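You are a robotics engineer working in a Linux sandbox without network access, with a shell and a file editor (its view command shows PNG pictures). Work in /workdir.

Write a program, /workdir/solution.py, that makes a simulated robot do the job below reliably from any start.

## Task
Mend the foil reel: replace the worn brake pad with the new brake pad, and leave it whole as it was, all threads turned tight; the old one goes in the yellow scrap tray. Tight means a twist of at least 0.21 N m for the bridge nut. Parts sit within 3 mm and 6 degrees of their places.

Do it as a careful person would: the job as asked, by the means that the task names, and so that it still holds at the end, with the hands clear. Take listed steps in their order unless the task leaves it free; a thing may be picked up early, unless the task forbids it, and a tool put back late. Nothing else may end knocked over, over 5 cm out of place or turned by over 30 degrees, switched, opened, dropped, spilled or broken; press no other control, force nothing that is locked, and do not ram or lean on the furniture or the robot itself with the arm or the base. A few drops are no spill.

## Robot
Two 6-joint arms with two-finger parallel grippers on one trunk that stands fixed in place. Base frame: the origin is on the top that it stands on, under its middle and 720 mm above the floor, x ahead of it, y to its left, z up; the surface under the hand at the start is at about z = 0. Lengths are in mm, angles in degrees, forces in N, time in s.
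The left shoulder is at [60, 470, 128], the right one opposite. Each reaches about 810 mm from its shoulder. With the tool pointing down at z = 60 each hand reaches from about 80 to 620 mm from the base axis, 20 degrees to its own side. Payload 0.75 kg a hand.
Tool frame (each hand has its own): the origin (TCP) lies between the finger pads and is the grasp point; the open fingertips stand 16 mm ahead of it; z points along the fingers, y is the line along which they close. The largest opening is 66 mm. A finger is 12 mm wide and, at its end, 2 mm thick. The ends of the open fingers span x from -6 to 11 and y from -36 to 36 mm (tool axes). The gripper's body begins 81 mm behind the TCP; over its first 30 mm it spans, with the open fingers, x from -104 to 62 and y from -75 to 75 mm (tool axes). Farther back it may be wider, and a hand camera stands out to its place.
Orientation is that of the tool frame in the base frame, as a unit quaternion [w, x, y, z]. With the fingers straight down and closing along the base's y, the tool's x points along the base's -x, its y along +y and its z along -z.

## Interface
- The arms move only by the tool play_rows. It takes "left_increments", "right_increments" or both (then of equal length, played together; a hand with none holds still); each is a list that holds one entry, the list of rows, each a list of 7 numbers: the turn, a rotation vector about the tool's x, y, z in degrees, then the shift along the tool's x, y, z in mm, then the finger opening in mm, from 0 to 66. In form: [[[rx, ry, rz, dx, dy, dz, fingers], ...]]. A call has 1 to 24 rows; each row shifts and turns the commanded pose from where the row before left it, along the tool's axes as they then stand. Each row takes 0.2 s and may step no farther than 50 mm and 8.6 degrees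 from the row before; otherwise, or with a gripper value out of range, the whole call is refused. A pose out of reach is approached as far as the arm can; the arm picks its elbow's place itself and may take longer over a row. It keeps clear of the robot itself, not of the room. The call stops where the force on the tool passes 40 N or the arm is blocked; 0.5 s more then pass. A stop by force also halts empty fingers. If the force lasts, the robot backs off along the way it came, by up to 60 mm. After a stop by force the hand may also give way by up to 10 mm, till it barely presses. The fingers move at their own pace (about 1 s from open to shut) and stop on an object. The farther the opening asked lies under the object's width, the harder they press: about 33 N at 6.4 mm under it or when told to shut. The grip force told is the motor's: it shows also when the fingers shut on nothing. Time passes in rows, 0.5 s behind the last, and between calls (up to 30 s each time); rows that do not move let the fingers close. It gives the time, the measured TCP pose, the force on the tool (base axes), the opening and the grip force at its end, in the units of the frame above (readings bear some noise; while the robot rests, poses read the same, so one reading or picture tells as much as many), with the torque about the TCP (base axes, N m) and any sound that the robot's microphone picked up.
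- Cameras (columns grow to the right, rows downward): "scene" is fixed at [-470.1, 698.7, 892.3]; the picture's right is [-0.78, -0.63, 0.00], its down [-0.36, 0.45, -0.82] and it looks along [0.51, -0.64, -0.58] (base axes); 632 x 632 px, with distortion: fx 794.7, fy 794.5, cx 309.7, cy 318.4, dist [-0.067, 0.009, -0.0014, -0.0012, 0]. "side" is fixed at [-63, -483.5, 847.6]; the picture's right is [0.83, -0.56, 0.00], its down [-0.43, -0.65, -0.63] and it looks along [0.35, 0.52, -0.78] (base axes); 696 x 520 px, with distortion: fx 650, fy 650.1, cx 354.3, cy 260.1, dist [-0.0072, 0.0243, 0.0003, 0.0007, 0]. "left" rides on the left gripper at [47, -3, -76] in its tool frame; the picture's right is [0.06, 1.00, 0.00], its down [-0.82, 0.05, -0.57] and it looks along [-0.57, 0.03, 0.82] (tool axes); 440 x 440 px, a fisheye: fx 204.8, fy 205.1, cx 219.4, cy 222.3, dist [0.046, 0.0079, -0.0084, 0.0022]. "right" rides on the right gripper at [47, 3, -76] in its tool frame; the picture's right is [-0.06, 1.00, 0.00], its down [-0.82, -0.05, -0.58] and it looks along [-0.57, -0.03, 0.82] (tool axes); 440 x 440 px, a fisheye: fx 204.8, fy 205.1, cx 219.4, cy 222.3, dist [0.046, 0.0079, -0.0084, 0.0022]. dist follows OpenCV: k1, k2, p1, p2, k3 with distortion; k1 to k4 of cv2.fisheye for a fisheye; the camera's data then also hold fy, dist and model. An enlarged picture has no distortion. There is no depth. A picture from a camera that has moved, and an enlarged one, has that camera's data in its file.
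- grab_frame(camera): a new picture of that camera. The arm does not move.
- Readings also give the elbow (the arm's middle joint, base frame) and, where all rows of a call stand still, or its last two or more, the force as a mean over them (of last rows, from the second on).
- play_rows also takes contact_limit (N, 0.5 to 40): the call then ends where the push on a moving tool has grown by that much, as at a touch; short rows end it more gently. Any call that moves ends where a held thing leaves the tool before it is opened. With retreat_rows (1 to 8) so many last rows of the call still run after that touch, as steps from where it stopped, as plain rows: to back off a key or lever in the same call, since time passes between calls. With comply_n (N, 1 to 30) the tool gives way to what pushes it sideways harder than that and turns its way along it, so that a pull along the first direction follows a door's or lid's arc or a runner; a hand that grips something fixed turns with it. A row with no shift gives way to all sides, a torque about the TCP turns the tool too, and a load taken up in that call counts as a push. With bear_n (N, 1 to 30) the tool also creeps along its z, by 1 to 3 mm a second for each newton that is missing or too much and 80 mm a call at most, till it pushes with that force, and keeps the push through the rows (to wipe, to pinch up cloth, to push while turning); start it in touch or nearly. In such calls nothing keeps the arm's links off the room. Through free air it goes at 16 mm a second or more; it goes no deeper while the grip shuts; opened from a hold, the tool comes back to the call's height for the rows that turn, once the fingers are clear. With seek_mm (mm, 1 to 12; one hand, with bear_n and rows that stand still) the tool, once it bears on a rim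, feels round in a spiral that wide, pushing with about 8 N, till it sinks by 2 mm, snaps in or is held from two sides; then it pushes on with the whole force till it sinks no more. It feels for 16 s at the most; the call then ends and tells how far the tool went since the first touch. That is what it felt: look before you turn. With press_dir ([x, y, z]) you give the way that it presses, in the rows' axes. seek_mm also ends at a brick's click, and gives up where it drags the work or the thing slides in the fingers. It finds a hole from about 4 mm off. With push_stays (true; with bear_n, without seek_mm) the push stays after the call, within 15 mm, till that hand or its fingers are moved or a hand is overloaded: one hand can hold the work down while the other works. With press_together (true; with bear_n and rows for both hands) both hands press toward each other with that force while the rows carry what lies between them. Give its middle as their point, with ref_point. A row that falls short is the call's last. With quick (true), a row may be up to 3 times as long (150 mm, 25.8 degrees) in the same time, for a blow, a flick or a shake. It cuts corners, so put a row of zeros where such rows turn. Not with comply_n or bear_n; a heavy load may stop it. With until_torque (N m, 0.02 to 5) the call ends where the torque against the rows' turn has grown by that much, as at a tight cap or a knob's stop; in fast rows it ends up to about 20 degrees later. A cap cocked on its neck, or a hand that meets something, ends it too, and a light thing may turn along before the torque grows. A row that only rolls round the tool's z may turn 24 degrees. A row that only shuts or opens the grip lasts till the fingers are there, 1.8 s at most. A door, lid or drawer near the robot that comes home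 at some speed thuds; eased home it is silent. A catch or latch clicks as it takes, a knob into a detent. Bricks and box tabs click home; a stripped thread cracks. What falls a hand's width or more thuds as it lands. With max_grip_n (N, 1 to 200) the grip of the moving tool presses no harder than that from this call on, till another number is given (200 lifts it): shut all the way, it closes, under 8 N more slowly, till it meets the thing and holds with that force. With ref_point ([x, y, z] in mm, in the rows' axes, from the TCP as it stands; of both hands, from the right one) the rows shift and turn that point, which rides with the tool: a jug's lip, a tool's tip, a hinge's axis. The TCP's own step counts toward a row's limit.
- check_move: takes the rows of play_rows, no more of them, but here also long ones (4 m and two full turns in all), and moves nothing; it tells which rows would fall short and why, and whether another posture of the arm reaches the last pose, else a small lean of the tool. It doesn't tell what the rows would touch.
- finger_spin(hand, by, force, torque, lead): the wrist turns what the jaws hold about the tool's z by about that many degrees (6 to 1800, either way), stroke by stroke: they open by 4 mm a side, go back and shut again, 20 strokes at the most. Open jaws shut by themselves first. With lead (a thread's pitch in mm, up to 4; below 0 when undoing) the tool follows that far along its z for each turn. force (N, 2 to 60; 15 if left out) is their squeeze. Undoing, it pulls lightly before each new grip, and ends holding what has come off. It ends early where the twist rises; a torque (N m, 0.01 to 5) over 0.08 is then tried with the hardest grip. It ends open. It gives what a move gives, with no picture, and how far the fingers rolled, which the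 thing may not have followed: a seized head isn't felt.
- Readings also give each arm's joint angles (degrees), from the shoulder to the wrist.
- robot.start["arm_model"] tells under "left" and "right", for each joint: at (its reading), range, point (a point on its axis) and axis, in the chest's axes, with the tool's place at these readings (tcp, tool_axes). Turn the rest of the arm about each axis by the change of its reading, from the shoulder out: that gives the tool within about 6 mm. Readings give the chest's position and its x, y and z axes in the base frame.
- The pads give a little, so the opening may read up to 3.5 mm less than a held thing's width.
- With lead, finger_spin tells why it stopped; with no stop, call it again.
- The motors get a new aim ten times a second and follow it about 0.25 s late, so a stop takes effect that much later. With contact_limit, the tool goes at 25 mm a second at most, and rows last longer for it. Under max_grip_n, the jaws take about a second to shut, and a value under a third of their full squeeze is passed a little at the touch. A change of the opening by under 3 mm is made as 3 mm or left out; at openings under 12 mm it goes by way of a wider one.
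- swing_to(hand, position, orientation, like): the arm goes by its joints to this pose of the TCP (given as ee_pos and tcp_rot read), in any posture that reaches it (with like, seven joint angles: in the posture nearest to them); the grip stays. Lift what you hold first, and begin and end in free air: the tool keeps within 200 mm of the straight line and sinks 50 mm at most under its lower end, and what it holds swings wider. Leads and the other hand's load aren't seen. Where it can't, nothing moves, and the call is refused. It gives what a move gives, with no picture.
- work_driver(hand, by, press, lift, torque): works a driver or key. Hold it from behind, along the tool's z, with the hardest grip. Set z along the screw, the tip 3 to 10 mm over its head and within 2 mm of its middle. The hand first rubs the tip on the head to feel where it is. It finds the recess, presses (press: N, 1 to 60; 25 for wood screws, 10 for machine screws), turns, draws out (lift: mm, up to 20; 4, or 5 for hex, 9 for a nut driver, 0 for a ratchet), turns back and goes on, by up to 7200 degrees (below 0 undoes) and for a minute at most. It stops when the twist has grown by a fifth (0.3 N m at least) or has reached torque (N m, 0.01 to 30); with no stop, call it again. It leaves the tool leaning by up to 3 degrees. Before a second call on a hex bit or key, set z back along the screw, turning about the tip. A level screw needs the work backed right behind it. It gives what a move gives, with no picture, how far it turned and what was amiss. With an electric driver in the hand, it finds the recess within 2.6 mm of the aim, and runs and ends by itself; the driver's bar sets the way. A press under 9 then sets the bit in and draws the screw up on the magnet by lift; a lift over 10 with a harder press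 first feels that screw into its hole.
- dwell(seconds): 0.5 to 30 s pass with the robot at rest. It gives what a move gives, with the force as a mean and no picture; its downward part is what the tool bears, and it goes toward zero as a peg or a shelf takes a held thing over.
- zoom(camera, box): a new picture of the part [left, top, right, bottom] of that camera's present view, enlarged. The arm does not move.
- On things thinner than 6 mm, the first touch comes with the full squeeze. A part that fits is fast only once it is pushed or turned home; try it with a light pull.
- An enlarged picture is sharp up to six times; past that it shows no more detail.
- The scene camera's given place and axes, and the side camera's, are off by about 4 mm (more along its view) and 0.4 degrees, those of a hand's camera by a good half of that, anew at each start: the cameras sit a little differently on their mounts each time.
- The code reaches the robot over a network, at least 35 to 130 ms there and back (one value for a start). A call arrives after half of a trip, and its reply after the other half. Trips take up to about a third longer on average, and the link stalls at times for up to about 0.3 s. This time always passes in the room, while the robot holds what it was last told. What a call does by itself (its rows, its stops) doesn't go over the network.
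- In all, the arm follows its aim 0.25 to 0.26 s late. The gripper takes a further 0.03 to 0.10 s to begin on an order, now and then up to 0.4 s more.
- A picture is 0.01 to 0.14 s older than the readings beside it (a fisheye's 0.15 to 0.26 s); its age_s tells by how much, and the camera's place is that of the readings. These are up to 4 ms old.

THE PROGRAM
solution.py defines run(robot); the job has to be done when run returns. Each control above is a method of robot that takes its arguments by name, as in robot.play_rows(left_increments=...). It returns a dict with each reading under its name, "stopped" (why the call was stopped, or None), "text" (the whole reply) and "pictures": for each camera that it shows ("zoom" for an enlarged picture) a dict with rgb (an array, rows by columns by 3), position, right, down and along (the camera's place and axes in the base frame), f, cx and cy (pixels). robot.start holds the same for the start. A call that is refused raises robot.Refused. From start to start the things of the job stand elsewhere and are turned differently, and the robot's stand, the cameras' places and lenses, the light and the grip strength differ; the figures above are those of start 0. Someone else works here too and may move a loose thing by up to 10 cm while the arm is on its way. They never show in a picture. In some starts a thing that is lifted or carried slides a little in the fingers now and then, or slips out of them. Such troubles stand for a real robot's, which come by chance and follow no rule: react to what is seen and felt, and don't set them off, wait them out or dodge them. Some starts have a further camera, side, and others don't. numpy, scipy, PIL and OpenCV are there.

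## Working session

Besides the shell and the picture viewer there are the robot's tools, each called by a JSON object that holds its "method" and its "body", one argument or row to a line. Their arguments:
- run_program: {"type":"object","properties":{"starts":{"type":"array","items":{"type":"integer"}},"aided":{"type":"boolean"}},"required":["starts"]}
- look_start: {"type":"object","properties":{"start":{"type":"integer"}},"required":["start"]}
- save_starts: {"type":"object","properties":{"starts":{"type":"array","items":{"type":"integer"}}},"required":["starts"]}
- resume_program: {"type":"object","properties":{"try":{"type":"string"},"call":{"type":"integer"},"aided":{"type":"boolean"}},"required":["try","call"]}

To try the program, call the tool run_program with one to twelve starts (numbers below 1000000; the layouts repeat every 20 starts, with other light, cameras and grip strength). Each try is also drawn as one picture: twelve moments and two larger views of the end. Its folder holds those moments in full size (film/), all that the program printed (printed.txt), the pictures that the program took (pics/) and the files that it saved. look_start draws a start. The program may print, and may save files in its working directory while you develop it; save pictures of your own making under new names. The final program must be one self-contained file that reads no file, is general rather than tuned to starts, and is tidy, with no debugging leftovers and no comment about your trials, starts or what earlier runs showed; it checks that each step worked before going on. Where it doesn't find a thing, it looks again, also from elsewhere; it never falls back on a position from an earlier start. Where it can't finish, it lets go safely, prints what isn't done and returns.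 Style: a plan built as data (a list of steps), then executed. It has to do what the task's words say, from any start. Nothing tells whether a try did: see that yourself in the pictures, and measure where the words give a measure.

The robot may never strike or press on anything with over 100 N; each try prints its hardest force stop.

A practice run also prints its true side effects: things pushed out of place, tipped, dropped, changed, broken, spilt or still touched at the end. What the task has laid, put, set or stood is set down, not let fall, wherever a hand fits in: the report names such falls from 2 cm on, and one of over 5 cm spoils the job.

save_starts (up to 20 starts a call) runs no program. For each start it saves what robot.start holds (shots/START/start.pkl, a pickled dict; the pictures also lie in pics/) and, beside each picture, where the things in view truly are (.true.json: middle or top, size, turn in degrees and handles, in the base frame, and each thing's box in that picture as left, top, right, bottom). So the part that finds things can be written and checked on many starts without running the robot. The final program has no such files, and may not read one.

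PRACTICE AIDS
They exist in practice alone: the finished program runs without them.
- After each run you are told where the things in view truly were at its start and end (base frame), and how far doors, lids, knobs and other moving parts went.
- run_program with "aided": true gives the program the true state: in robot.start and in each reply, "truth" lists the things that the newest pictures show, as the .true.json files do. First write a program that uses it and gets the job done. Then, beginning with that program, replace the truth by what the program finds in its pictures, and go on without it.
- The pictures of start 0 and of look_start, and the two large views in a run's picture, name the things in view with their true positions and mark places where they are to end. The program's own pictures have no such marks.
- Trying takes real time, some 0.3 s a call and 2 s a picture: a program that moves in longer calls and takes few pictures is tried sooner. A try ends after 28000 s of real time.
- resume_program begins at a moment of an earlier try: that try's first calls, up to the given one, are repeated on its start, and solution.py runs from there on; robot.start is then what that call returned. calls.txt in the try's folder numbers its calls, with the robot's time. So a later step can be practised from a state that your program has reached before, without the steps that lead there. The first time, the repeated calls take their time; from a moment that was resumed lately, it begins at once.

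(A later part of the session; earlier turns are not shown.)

```bash
cd /workdir; ls; ls dev runs; wc -l dev/*.py; cat dev/k0.py
```

```text
dev
lay.py
pics
runs
shots
solution.py
start0
dev:
__pycache__
ba.py
cal1.pkl
cal1.py
cal2.pkl
cal2.py
cal3.py
fing.py
fing2.py
fing3.py
k0.py
m0.py
mounts.pkl
tri.py
v0.py

runs:
002_start1
003_start1
004_start1
005_start10
005_start2
005_start4
005_start9
006_start1
006_start6
006_start8
006_start9
   32 dev/ba.py
   25 dev/cal1.py
   12 dev/cal2.py
   16 dev/cal3.py
   13 dev/fing.py
   41 dev/fing2.py
   51 dev/fing3.py
   60 dev/k0.py
   42 dev/m0.py
   38 dev/tri.py
  154 dev/v0.py
  484 total
import numpy as np, pickle, time
from scipy.spatial.transform import Rotation as Rot
def pose(p,q):
    T=np.eye(4); T[:3,3]=p; T[:3,:3]=Rot.from_quat([q[1],q[2],q[3],q[0]]).as_matrix(); return T
DOWN=np.diag([-1.,1,-1])
def down(p,yaw=0,pitch=0,roll=0):
    T=np.eye(4); T[:3,3]=p; T[:3,:3]=Rot.from_euler('z',yaw,degrees=True).as_matrix()@DOWN@Rot.from_euler('yx',[pitch,roll],degrees=True).as_matrix(); return T
class Chain:
    def __init__(s,m):
        idx=[i for i,a in enumerate(m['axis']) if np.linalg.norm(a)>.5]; s.idx=idx
        s.q0=np.array(m['at'])[idx]; s.ax=np.array(m['axis'])[idx]; s.ax/=np.linalg.norm(s.ax,axis=1)[:,None]
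        s.pt=np.array(m['point'])[idx]+[0,0,128]
        s.T0=np.eye(4); s.T0[:3,3]=np.array(m['tcp'])+[0,0,128]; s.T0[:3,:3]=Rot.from_matrix(np.array(m['tool_axes']).T).as_matrix()
    def fk(s,q,jac=False):
        T=np.eye(4); A=[];P=[]
        for a,p,d in zip(s.ax,s.pt,np.radians(q-s.q0)):
            A.append(T[:3,:3]@a);P.append(T[:3,:3]@p+T[:3,3])
            M=np.eye(4); M[:3,:3]=Rot.from_rotvec(a*d).as_matrix(); M[:3,3]=p-M[:3,:3]@p; T=T@M
        T=T@s.T0
        if not jac: return T
        A=np.array(A);P=np.array(P)
        return T,np.vstack([np.cross(A,T[:3,3]-P).T*np.pi/180,A.T]),A,P
    def ik(s,T,q):
        q=np.array(q,float)
        for i in range(30):
            F,J,_,_=s.fk(q,True)
            e=np.r_[T[:3,3]-F[:3,3],Rot.from_matrix(T[:3,:3]@F[:3,:3].T).as_rotvec(degrees=True)]
            if np.abs(e).max()<1e-4: break
            d=np.linalg.solve(J.T@J+1e-4*np.eye(6),J.T@e); q+=d*min(1,20/np.abs(d).max())
        return q
class Arm:
    def __init__(s,robot,h,log):
        s.r=robot;s.h=h;s.last=robot.start;s.cmd=s.read();s.grip=66;s.log=log
    def read(s): return pose(s.last[s.h+'_ee_pos'],s.last[s.h+'_tcp_rot'])
    def rows(s,Ts,step=30,astep=6):
        rows=[];C=s.cmd
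        for T in Ts:
            d=T[:3,3]-C[:3,3]; w=Rot.from_matrix(C[:3,:3].T@T[:3,:3]).as_rotvec(degrees=True)
            n=int(max(1,np.ceil(np.linalg.norm(d)/step),np.ceil(np.linalg.norm(w)/astep)))
            R=C[:3,:3]
            for i in range(n):
                rows.append([*(w/n),*(R.T@d/n),s.grip]); R=R@Rot.from_rotvec(w/n,degrees=True).as_matrix()
            C=T
        s.cmd=C
        return [[float(x) for x in r] for r in rows]
    def go(s,*Ts,step=30,astep=6,still=0,**k):
        rows=s.rows(Ts,step,astep)+[[0,0,0,0,0,0,s.grip]]*still
        for i in range(0,len(rows),24):
            s.last=s.r.play_rows(**{s.h+'_increments':[rows[i:i+24]]},**k)
            if s.last['stopped']: print('STOP',s.last['stopped']); break
        s.log.append(dict(h=s.h,cmd=s.cmd.copy(),r={k:v for k,v in s.last.items() if k!='pictures'}))
        return s.last
    def snap(s,cam=None):
        p=s.r.grab_frame(camera=cam or s.h)['pictures'][cam or s.h]
        s.log[-1].setdefault('pics',{})[cam or s.h]=p
        return p
    def zoom(s,box,cam=None):
        p=s.r.zoom(camera=cam or s.h,box=[int(b) for b in box])['pictures']['zoom']
        s.log[-1].setdefault('zooms',[]).append(p)
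        return p
```

```bash
cd /workdir; cat dev/v0.py; cat dev/m0.py; cat solution.py
```

```text
import numpy as np, cv2
from scipy.spatial import ConvexHull
from scipy.spatial.transform import Rotation as Rot

def rot(v): return cv2.Rodrigues(np.radians(np.asarray(v,float)))[0]
def rotvec(R): return Rot.from_matrix(R).as_rotvec(degrees=True)
def frame(p=(0,0,0),turn=(0,0,0)):
    T=np.eye(4); T[:3,:3]=rot(turn); T[:3,3]=p; return T
def twist(v): return frame(v[:3],v[3:])
def untwist(T): return np.r_[T[:3,3],rotvec(T[:3,:3])]
def inv(T):
    M=np.eye(4); M[:3,:3]=T[:3,:3].T; M[:3,3]=-T[:3,:3].T@T[:3,3]; return M
def apply(T,P): return np.asarray(P,float)@T[:3,:3].T+T[:3,3]
def unit(v): return v/(np.linalg.norm(v,axis=-1,keepdims=True)+1e-12)

TONES={'blue':(-.5,-.5,1),'red':(1,-1,0),'cork':(1,0,-1),'green':(-.5,1,-.5),'light':(.33,.34,.33),'dark':(-.33,-.34,-.33),'any':(0,0,0),'unblue':(.5,.5,-1)}
class View:
    def __init__(s,pic):
        s.f=np.array([pic['f'],pic.get('fy',pic['f'])]); s.c=np.array([pic['cx'],pic['cy']])
        s.model=pic.get('model'); s.dist=pic.get('dist')
        s.pose=frame(pic['position']); s.pose[:3,:3]=Rot.from_matrix(np.array([pic['right'],pic['down'],pic['along']]).T).as_matrix()
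        s.raw=pic['rgb']; rgb=pic['rgb'].astype(np.float32)
        px=rgb[::3,::3].reshape(-1,3); px=px[(px.min(1)>60)&(px.max(1)<240)]
        gain=np.ones(3)
        for tol in (.35,.15,.08):
            q=px*gain; grey=q[np.ptp(q,axis=1)<tol*q.mean(1)]
            if len(grey)>50: gain=gain/np.median(grey/grey.mean(1,keepdims=True),axis=0)
        s.rgb=(rgb*gain).astype(np.float32)
    def project(s,X):
        r=np.hypot(X[...,0],X[...,1])+1e-9
        if s.model=='fisheye':
            t=np.arctan2(r,X[...,2]); k=s.dist; t2=np.minimum(t,1.5)**2
            xy=X[...,:2]*(t*(1+t2*(k[0]+t2*(k[1]+t2*(k[2]+t2*k[3]))))/r)[...,None]
        else:
            xy=X[...,:2]/np.maximum(X[...,2:],1e-3)
            if s.model=='radial':
                k1,k2,p1,p2,k3=s.dist; x,y=xy[...,0],xy[...,1]; q=np.minimum(x*x+y*y,1); g=1+q*(k1+q*(k2+q*k3))
                xy=np.stack([x*g+2*p1*x*y+p2*(q+2*x*x),y*g+p1*(q+2*y*y)+2*p2*x*y],-1)
        return xy*s.f+s.c
    def rays(s,uv):
        xy=(np.asarray(uv,float)-s.c)/s.f; g=xy.copy()
        def lift(g):
            if s.model!='fisheye': return unit(np.concatenate([g,np.ones_like(g[...,:1])],-1))
            t=np.linalg.norm(g,axis=-1,keepdims=True); return np.concatenate([unit(g)*np.sin(t),np.cos(t)],-1)
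        for _ in range(6): g=g+xy-(s.project(lift(g))-s.c)/s.f
        return lift(g)
    def inside(s,uv,m=3):
        h,w=s.rgb.shape[:2]
        ok=(uv[...,0]>m)&(uv[...,1]>m)&(uv[...,0]<w-1-m)&(uv[...,1]<h-1-m)
        if s.model=='fisheye': ok&=np.linalg.norm(uv-s.c,axis=-1)<1.17*s.f[0]-m
        return ok
    def sample(s,uv):
        u=uv.astype(np.float32)
        return cv2.remap(s.rgb,u[...,0],u[...,1],cv2.INTER_LINEAR,borderMode=cv2.BORDER_REPLICATE)

def ring(x,y,r,z,n):
    a=(np.arange(n)+.5)*2*np.pi/n
    return np.c_[x+r*np.cos(a),y+r*np.sin(a),np.full(n,float(z))]
def hull(P):
    return np.unique(ConvexHull(P).equations.round(6),axis=0)
_a=np.arange(16)*np.pi/8
def cyl_planes(x,y,r,z0,z1):
    n=np.c_[np.cos(_a),np.sin(_a),0*_a]
    return np.vstack([np.c_[n,-r-n[:,0]*x-n[:,1]*y],[0,0,1,-z1],[0,0,-1,z0]])
def box_planes(lo,hi):
    return np.vstack([np.c_[np.eye(3),-np.array(hi,float)],np.c_[-np.eye(3),np.array(lo,float)]])
def hidden(eye,P,solids,shrink=.5):
    out=np.zeros(len(P),bool)
    for E in solids:
        a=E[:,:3]@eye+E[:,3]+shrink; b=(P-eye)@E[:,:3].T
        t=-a/np.where(np.abs(b)<1e-9,1e-9,b)
        out|=np.where(b<0,t,0).max(1)<np.minimum(np.where(b>=0,t,1).min(1),1)
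    return out
class Shape:
    def __init__(s): s.e=[]; s.walls=[]; s.solids=[]; s.names=[]
    def add(s,P,T,I,tone,name=''):
        s.e.append(np.c_[P,np.broadcast_to(T,P.shape),np.broadcast_to(I,P.shape),np.broadcast_to(TONES[tone],P.shape),np.full(len(P),len(s.names))]); s.names.append(name); return s
    def rim(s,x,y,r,z,tone,hole=False,name=''):
        P=ring(x,y,r,z,int(10+2*r)); d=unit(P-[x,y,z])
        return s.add(P,np.cross([0,0,1],d),d if hole else -d,tone,name)
    def line(s,a,b,inward,tone,step=3,name=''):
        a=np.array(a,float);b=np.array(b,float); n=max(2,int(np.linalg.norm(b-a)/step))
        return s.add(a+np.outer((np.arange(n)+.5)/n,b-a),unit(b-a),np.array(inward,float),tone,name)
    def drum(s,x,y,r,z0,z1,tone=None,name=''):
        s.solids.append(cyl_planes(x,y,r,z0,z1))
        if tone: s.walls.append((x,y,r,z0,z1,tone,name))
        return s
    def edges(s,eye):
        w=Shape(); w.names=list(s.names)
        for x,y,r,z0,z1,tone,name in s.walls:
            d=eye[:2]-[x,y]; D=np.linalg.norm(d)
            if D>r*1.2:
                for sg in (-1,1):
                    a=np.arctan2(d[1],d[0])+sg*np.arccos(r/D); n=np.array([np.cos(a),np.sin(a),0])
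                    w.line(r*n+[x,y,z0],r*n+[x,y,z1],-n,tone,4,name)
        s.allnames=w.names
        return np.vstack(s.e+w.e)
def moved(solids,T):
    M=inv(T); return [E@M for E in solids]

def measure(view,shape,T,others,reach):
    """T: shape->camera. others: solids in camera frame"""
    eye=inv(T)[:3,3]; E=shape.edges(eye); X=apply(T,E[:,:3]); uv=view.project(X)
    ok=view.inside(uv)&(X[:,2]>5)
    ok[ok]=~hidden(eye,E[ok,:3],shape.solids); ok[ok]=~hidden(np.zeros(3),X[ok],others,-1)
    E,X,uv=E[ok],X[ok],uv[ok]
    if len(E)<4: return None
    t=view.project(X+.1*E[:,3:6]@T[:3,:3].T)-uv; scale=np.linalg.norm(t,axis=1)*10; t=unit(t)
    n=np.c_[-t[:,1],t[:,0]]
    n*=np.sign(np.sum(n*(view.project(X+.1*E[:,6:9]@T[:3,:3].T)-uv),1)+1e-9)[:,None]
    k=np.arange(-reach-1.5,reach+1.6,.5)
    at=uv[:,None]+k[None,:,None]*n[:,None]
    prof=sum(view.sample(at+j*t[:,None]) for j in (-1,0,1))/3
    d=prof[:,4:]-prof[:,:-4]; level=(prof[:,4:]+prof[:,:-4]).mean(2)/2+25
    tone=E[:,9:12]; g=np.einsum('nkc,nc->nk',d,tone)
    free=~tone.any(1); g[free]=np.linalg.norm(d[free],axis=2)*.58
    g*=view.inside(at[:,2:-2],1)
    a,b,c=g[:,:-2],g[:,1:-1],g[:,2:]
    q=np.maximum(b,0)/level[:,1:-1]
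    w=((b>a)&(b>=c))*q**2/(q**2+.12**2)
    pos=k[3:-3]+.25*(a-c)/np.minimum(a-2*b+c,-1e-6)
    best=np.argsort(-w,axis=1)[:,:5]
    w=np.take_along_axis(w,best,1); pos=np.take_along_axis(pos,best,1)*(w>0)
    return dict(ok=ok,eye=eye,E=E,P=E[:,:3],uv=uv,n=n,w=w,pos=pos,wt=np.clip(scale*1.5,.3,1))
def jac(view,T,P,n):
    X=apply(T,P); uv=view.project(X)
    G=np.stack([np.sum((view.project(X+.01*a)-uv)*n,1)*100 for a in T[:3,:3].T],1)
    return uv,np.c_[G,np.cross(P,G)*np.pi/180]
def fit(view,shape,T0,cov,others=(),passes=((12,5),(5,2),(3,.9))):
    W=np.linalg.inv(cov); T=T0; m=None
    for reach,sigma in passes:
        m=measure(view,shape,T,others,reach)
        if m is None: return None
        for sg in np.geomspace(sigma,max(.6,sigma/3),6):
            uv,J=jac(view,T,m['P'],m['n'])
            r=m['pos']-np.sum((uv-m['uv'])*m['n'],1)[:,None]
            l=m['w']*np.exp(-.5*(r/sg)**2); p=l/(l.sum(1,keepdims=True)+.15)
            ww=m['wt']/(3*sg**2)
            H=(J.T*(p.sum(1)*ww))@J
            T=T@twist(np.linalg.solve(H+W,J.T@((p*r).sum(1)*ww)-W@untwist(inv(T0)@T)))
    m['p']=p.sum(1); m['r']=(p*r).sum(1)/(m['p']+1e-9)
    return dict(T=T,H=H,support=np.average(m['p'],weights=m['wt']),count=len(p),m=m)
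def draw(view,fits,k=2):
    im=cv2.resize(view.raw,None,fx=k,fy=k,interpolation=cv2.INTER_CUBIC)
    for f in fits:
        if f is None: continue
        uv=view.project(apply(f['T'],f['m']['P']))
        for u,p in zip(uv,f['m']['p']):
            cv2.circle(im,tuple(int(x) for x in ((u+.5)*k-.5)*8),6,(0,255,0) if p>.5 else (255,0,255),-1,cv2.LINE_AA,3)
    return im
def montage(ims,cols,name):
    ims=list(ims)
    while len(ims)%cols: ims.append(np.zeros_like(ims[0]))
    cv2.imwrite(name,np.vstack([np.hstack(ims[i:i+cols]) for i in range(0,len(ims),cols)])[:,:,::-1])
from v0 import *; from k0 import pose
MOUNT={'left':twist([46.891,-2.791,-75.288,-28.084,-26.437,83.679]),'right':twist([46.853,2.216,-75.648,-26.884,-28.538,90.251])}
def fingers(opening):
    S=Shape(); A,B,I,O=np.array([[8.6,.13,16.55],[-1.4,-.08,15.95],[-24.6,6.5,-48.4],[15.1,19.1,-19.4]])
    for sg in (-1,1):
        f=lambda p:np.array(p)*[1,sg,1]+[0,sg*opening/2,0]
        S.line(f(A*.85+B*.15),f(B*.85+A*.15),(0,sg,0),'dark',1,'tip')
        S.line(f(B*.97+I*.03),f(I),(0,sg,0),'dark',2,'inner')
        S.line(f(A*.97+O*.03+[0,.5,0]),f(O*.8+A*.2),(-1,0,0),'dark',2,'outer')
    return S
def finger_solids(opening):
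    out=[]
    for sg in (-1,1):
        f=lambda p:np.array(p,float)*[1,sg,1]+[0,sg*opening/2,0]
        out.append(hull(f([[8.6,0,16.5],[-1.4,0,16],[8.6,1.5,16.5],[-1.4,1.5,16],[-28,7.5,-56],[-28,27.5,-56],[19,6,-38],[19,27.5,-38],[19,7.5,-70],[19,27.5,-70],[-20,8,-70],[-20,27.5,-70]])))
        out.append(hull(f([[x,y,z] for y in (7,27.5) for x,z in ((18,-36),(26,-42),(28,-50),(24,-57),(10,-50))])))
    out.append(box_planes((-25,-75,-100),(22,75,-71)))
    return out
G0=dict(x1=50.3,y=108.5,top=7.5,lz=8,lx0=-46.3,lx1=-32.7,ly=26.4,bx1=39.3,by=97.4,br=5.4,bz=10,rx=37.9,ry=66.1,rr=6.8,rz0=30,rz1=83.6,pr=7,fr=29.4,fz=85.2,nr=13.5,nz=135,hr=5.7,barw=15,barz=122)
def reel(g=G0,whole=True):
    S=Shape(); globals().update({'_'+k:v for k,v in g.items()})
    _x0=-_x1;_bx0=-_bx1
    C=[(_x0,-_y),(_x1,-_y),(_x1,_y),(_x0,_y)]
    for a,b in zip(C,C[1:]+C[:1]):
        t=unit(np.r_[np.subtract(b,a),0]); n=np.cross([0,0,1],t)
        S.line(np.r_[a,_top]+2*t,np.r_[b,_top]-2*t,n,'blue',3,'top')
        S.line(np.r_[a,0]+2*t,np.r_[b,0]-2*t,(0,0,1),'blue',3,'foot')
    S.solids.append(box_planes((_x0,-_y,-1),(_x1,_y,_top)))
    C=[(_lx0,-_ly),(_lx1,-_ly),(_lx1,_ly),(_lx0,_ly)]
    for a,b in zip(C,C[1:]+C[:1]):
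        t=unit(np.r_[np.subtract(b,a),0]); S.line(np.r_[a,_lz]+t,np.r_[b,_lz]-t,np.cross([0,0,1],t),'light',2.5,'label')
    for sg in (-1,1):
        for x in (_bx0,_bx1): S.rim(x,sg*_by,_br,_bz,'unblue',name='bolt')
        S.drum(_rx,sg*_ry,_rr,_rz0,_rz1,'light','roller').rim(_rx,sg*_ry,_rr,_rz1,'light',name='rollertop')
        S.drum(0,sg*80,_pr,10,112,'any','post')
        S.drum(0,sg*80,_nr,122,135).rim(0,sg*80,_nr,_nz,'dark',name='nuttop').rim(0,sg*80,_nr,122,'dark',name='nutfoot')
        S.line((sg*_barw,-93,_barz),(sg*_barw,93,_barz),(-sg,0,0),'any',4,'bar')
        S.line((-13,sg*95,_barz),(13,sg*95,_barz),(0,-sg,0),'any',4,'barend')
    S.rim(0,0,_hr,122,'light',True,'barhole')
    S.solids.append(box_planes((-15,-95,112),(15,95,122)))
    S.drum(0,0,27,32,82).drum(0,0,29,27,32).drum(0,0,29,82,86).rim(0,0,_fr,_fz,'red',name='flange')
    return S
import sys; sys.path.insert(0,'/workdir/dev')
from k0 import *
def proj(p,X):
    d=np.array(X,float)-p['position']
    return p['cx']+p['f']*d@p['right']/(d@p['along']),p['cy']+p['f']*d@p['down']/(d@p['along'])
def run(robot):
    log=[]
    A={h:Arm(robot,h,log) for h in ('left','right')}
    for h,sg in (('right',-1),('left',1)):
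        a=A[h]; T=a.cmd.copy(); T[2,3]=320
        a.go(T,down([250,sg*330,200],sg*40))
        for g in (66,50,30,12,0):
            a.grip=g; a.go(a.cmd,still=6); a.snap(); a.zoom([110,130,330,350]); 
        a.grip=66
    a=A['left']
    for yaw in (-45,0,45,90):
        a.go(down([200,230,120],yaw),still=3)
        for cam in ('scene','side'):
            p=robot.start['pictures'][cam]; c=np.array([200,230,190.])
            u,v=proj(p,c); rr=p['f']*130/((c-p['position'])@p['along'])
            H,W=p['rgb'].shape[:2]
            try: a.zoom([max(0,u-rr),max(0,v-rr),min(W,u+rr),min(H,v+rr)],cam)
            except robot.Refused as e: print(e)
    pickle.dump(dict(log=log,start=robot.start),open('log.pkl','wb'))
```

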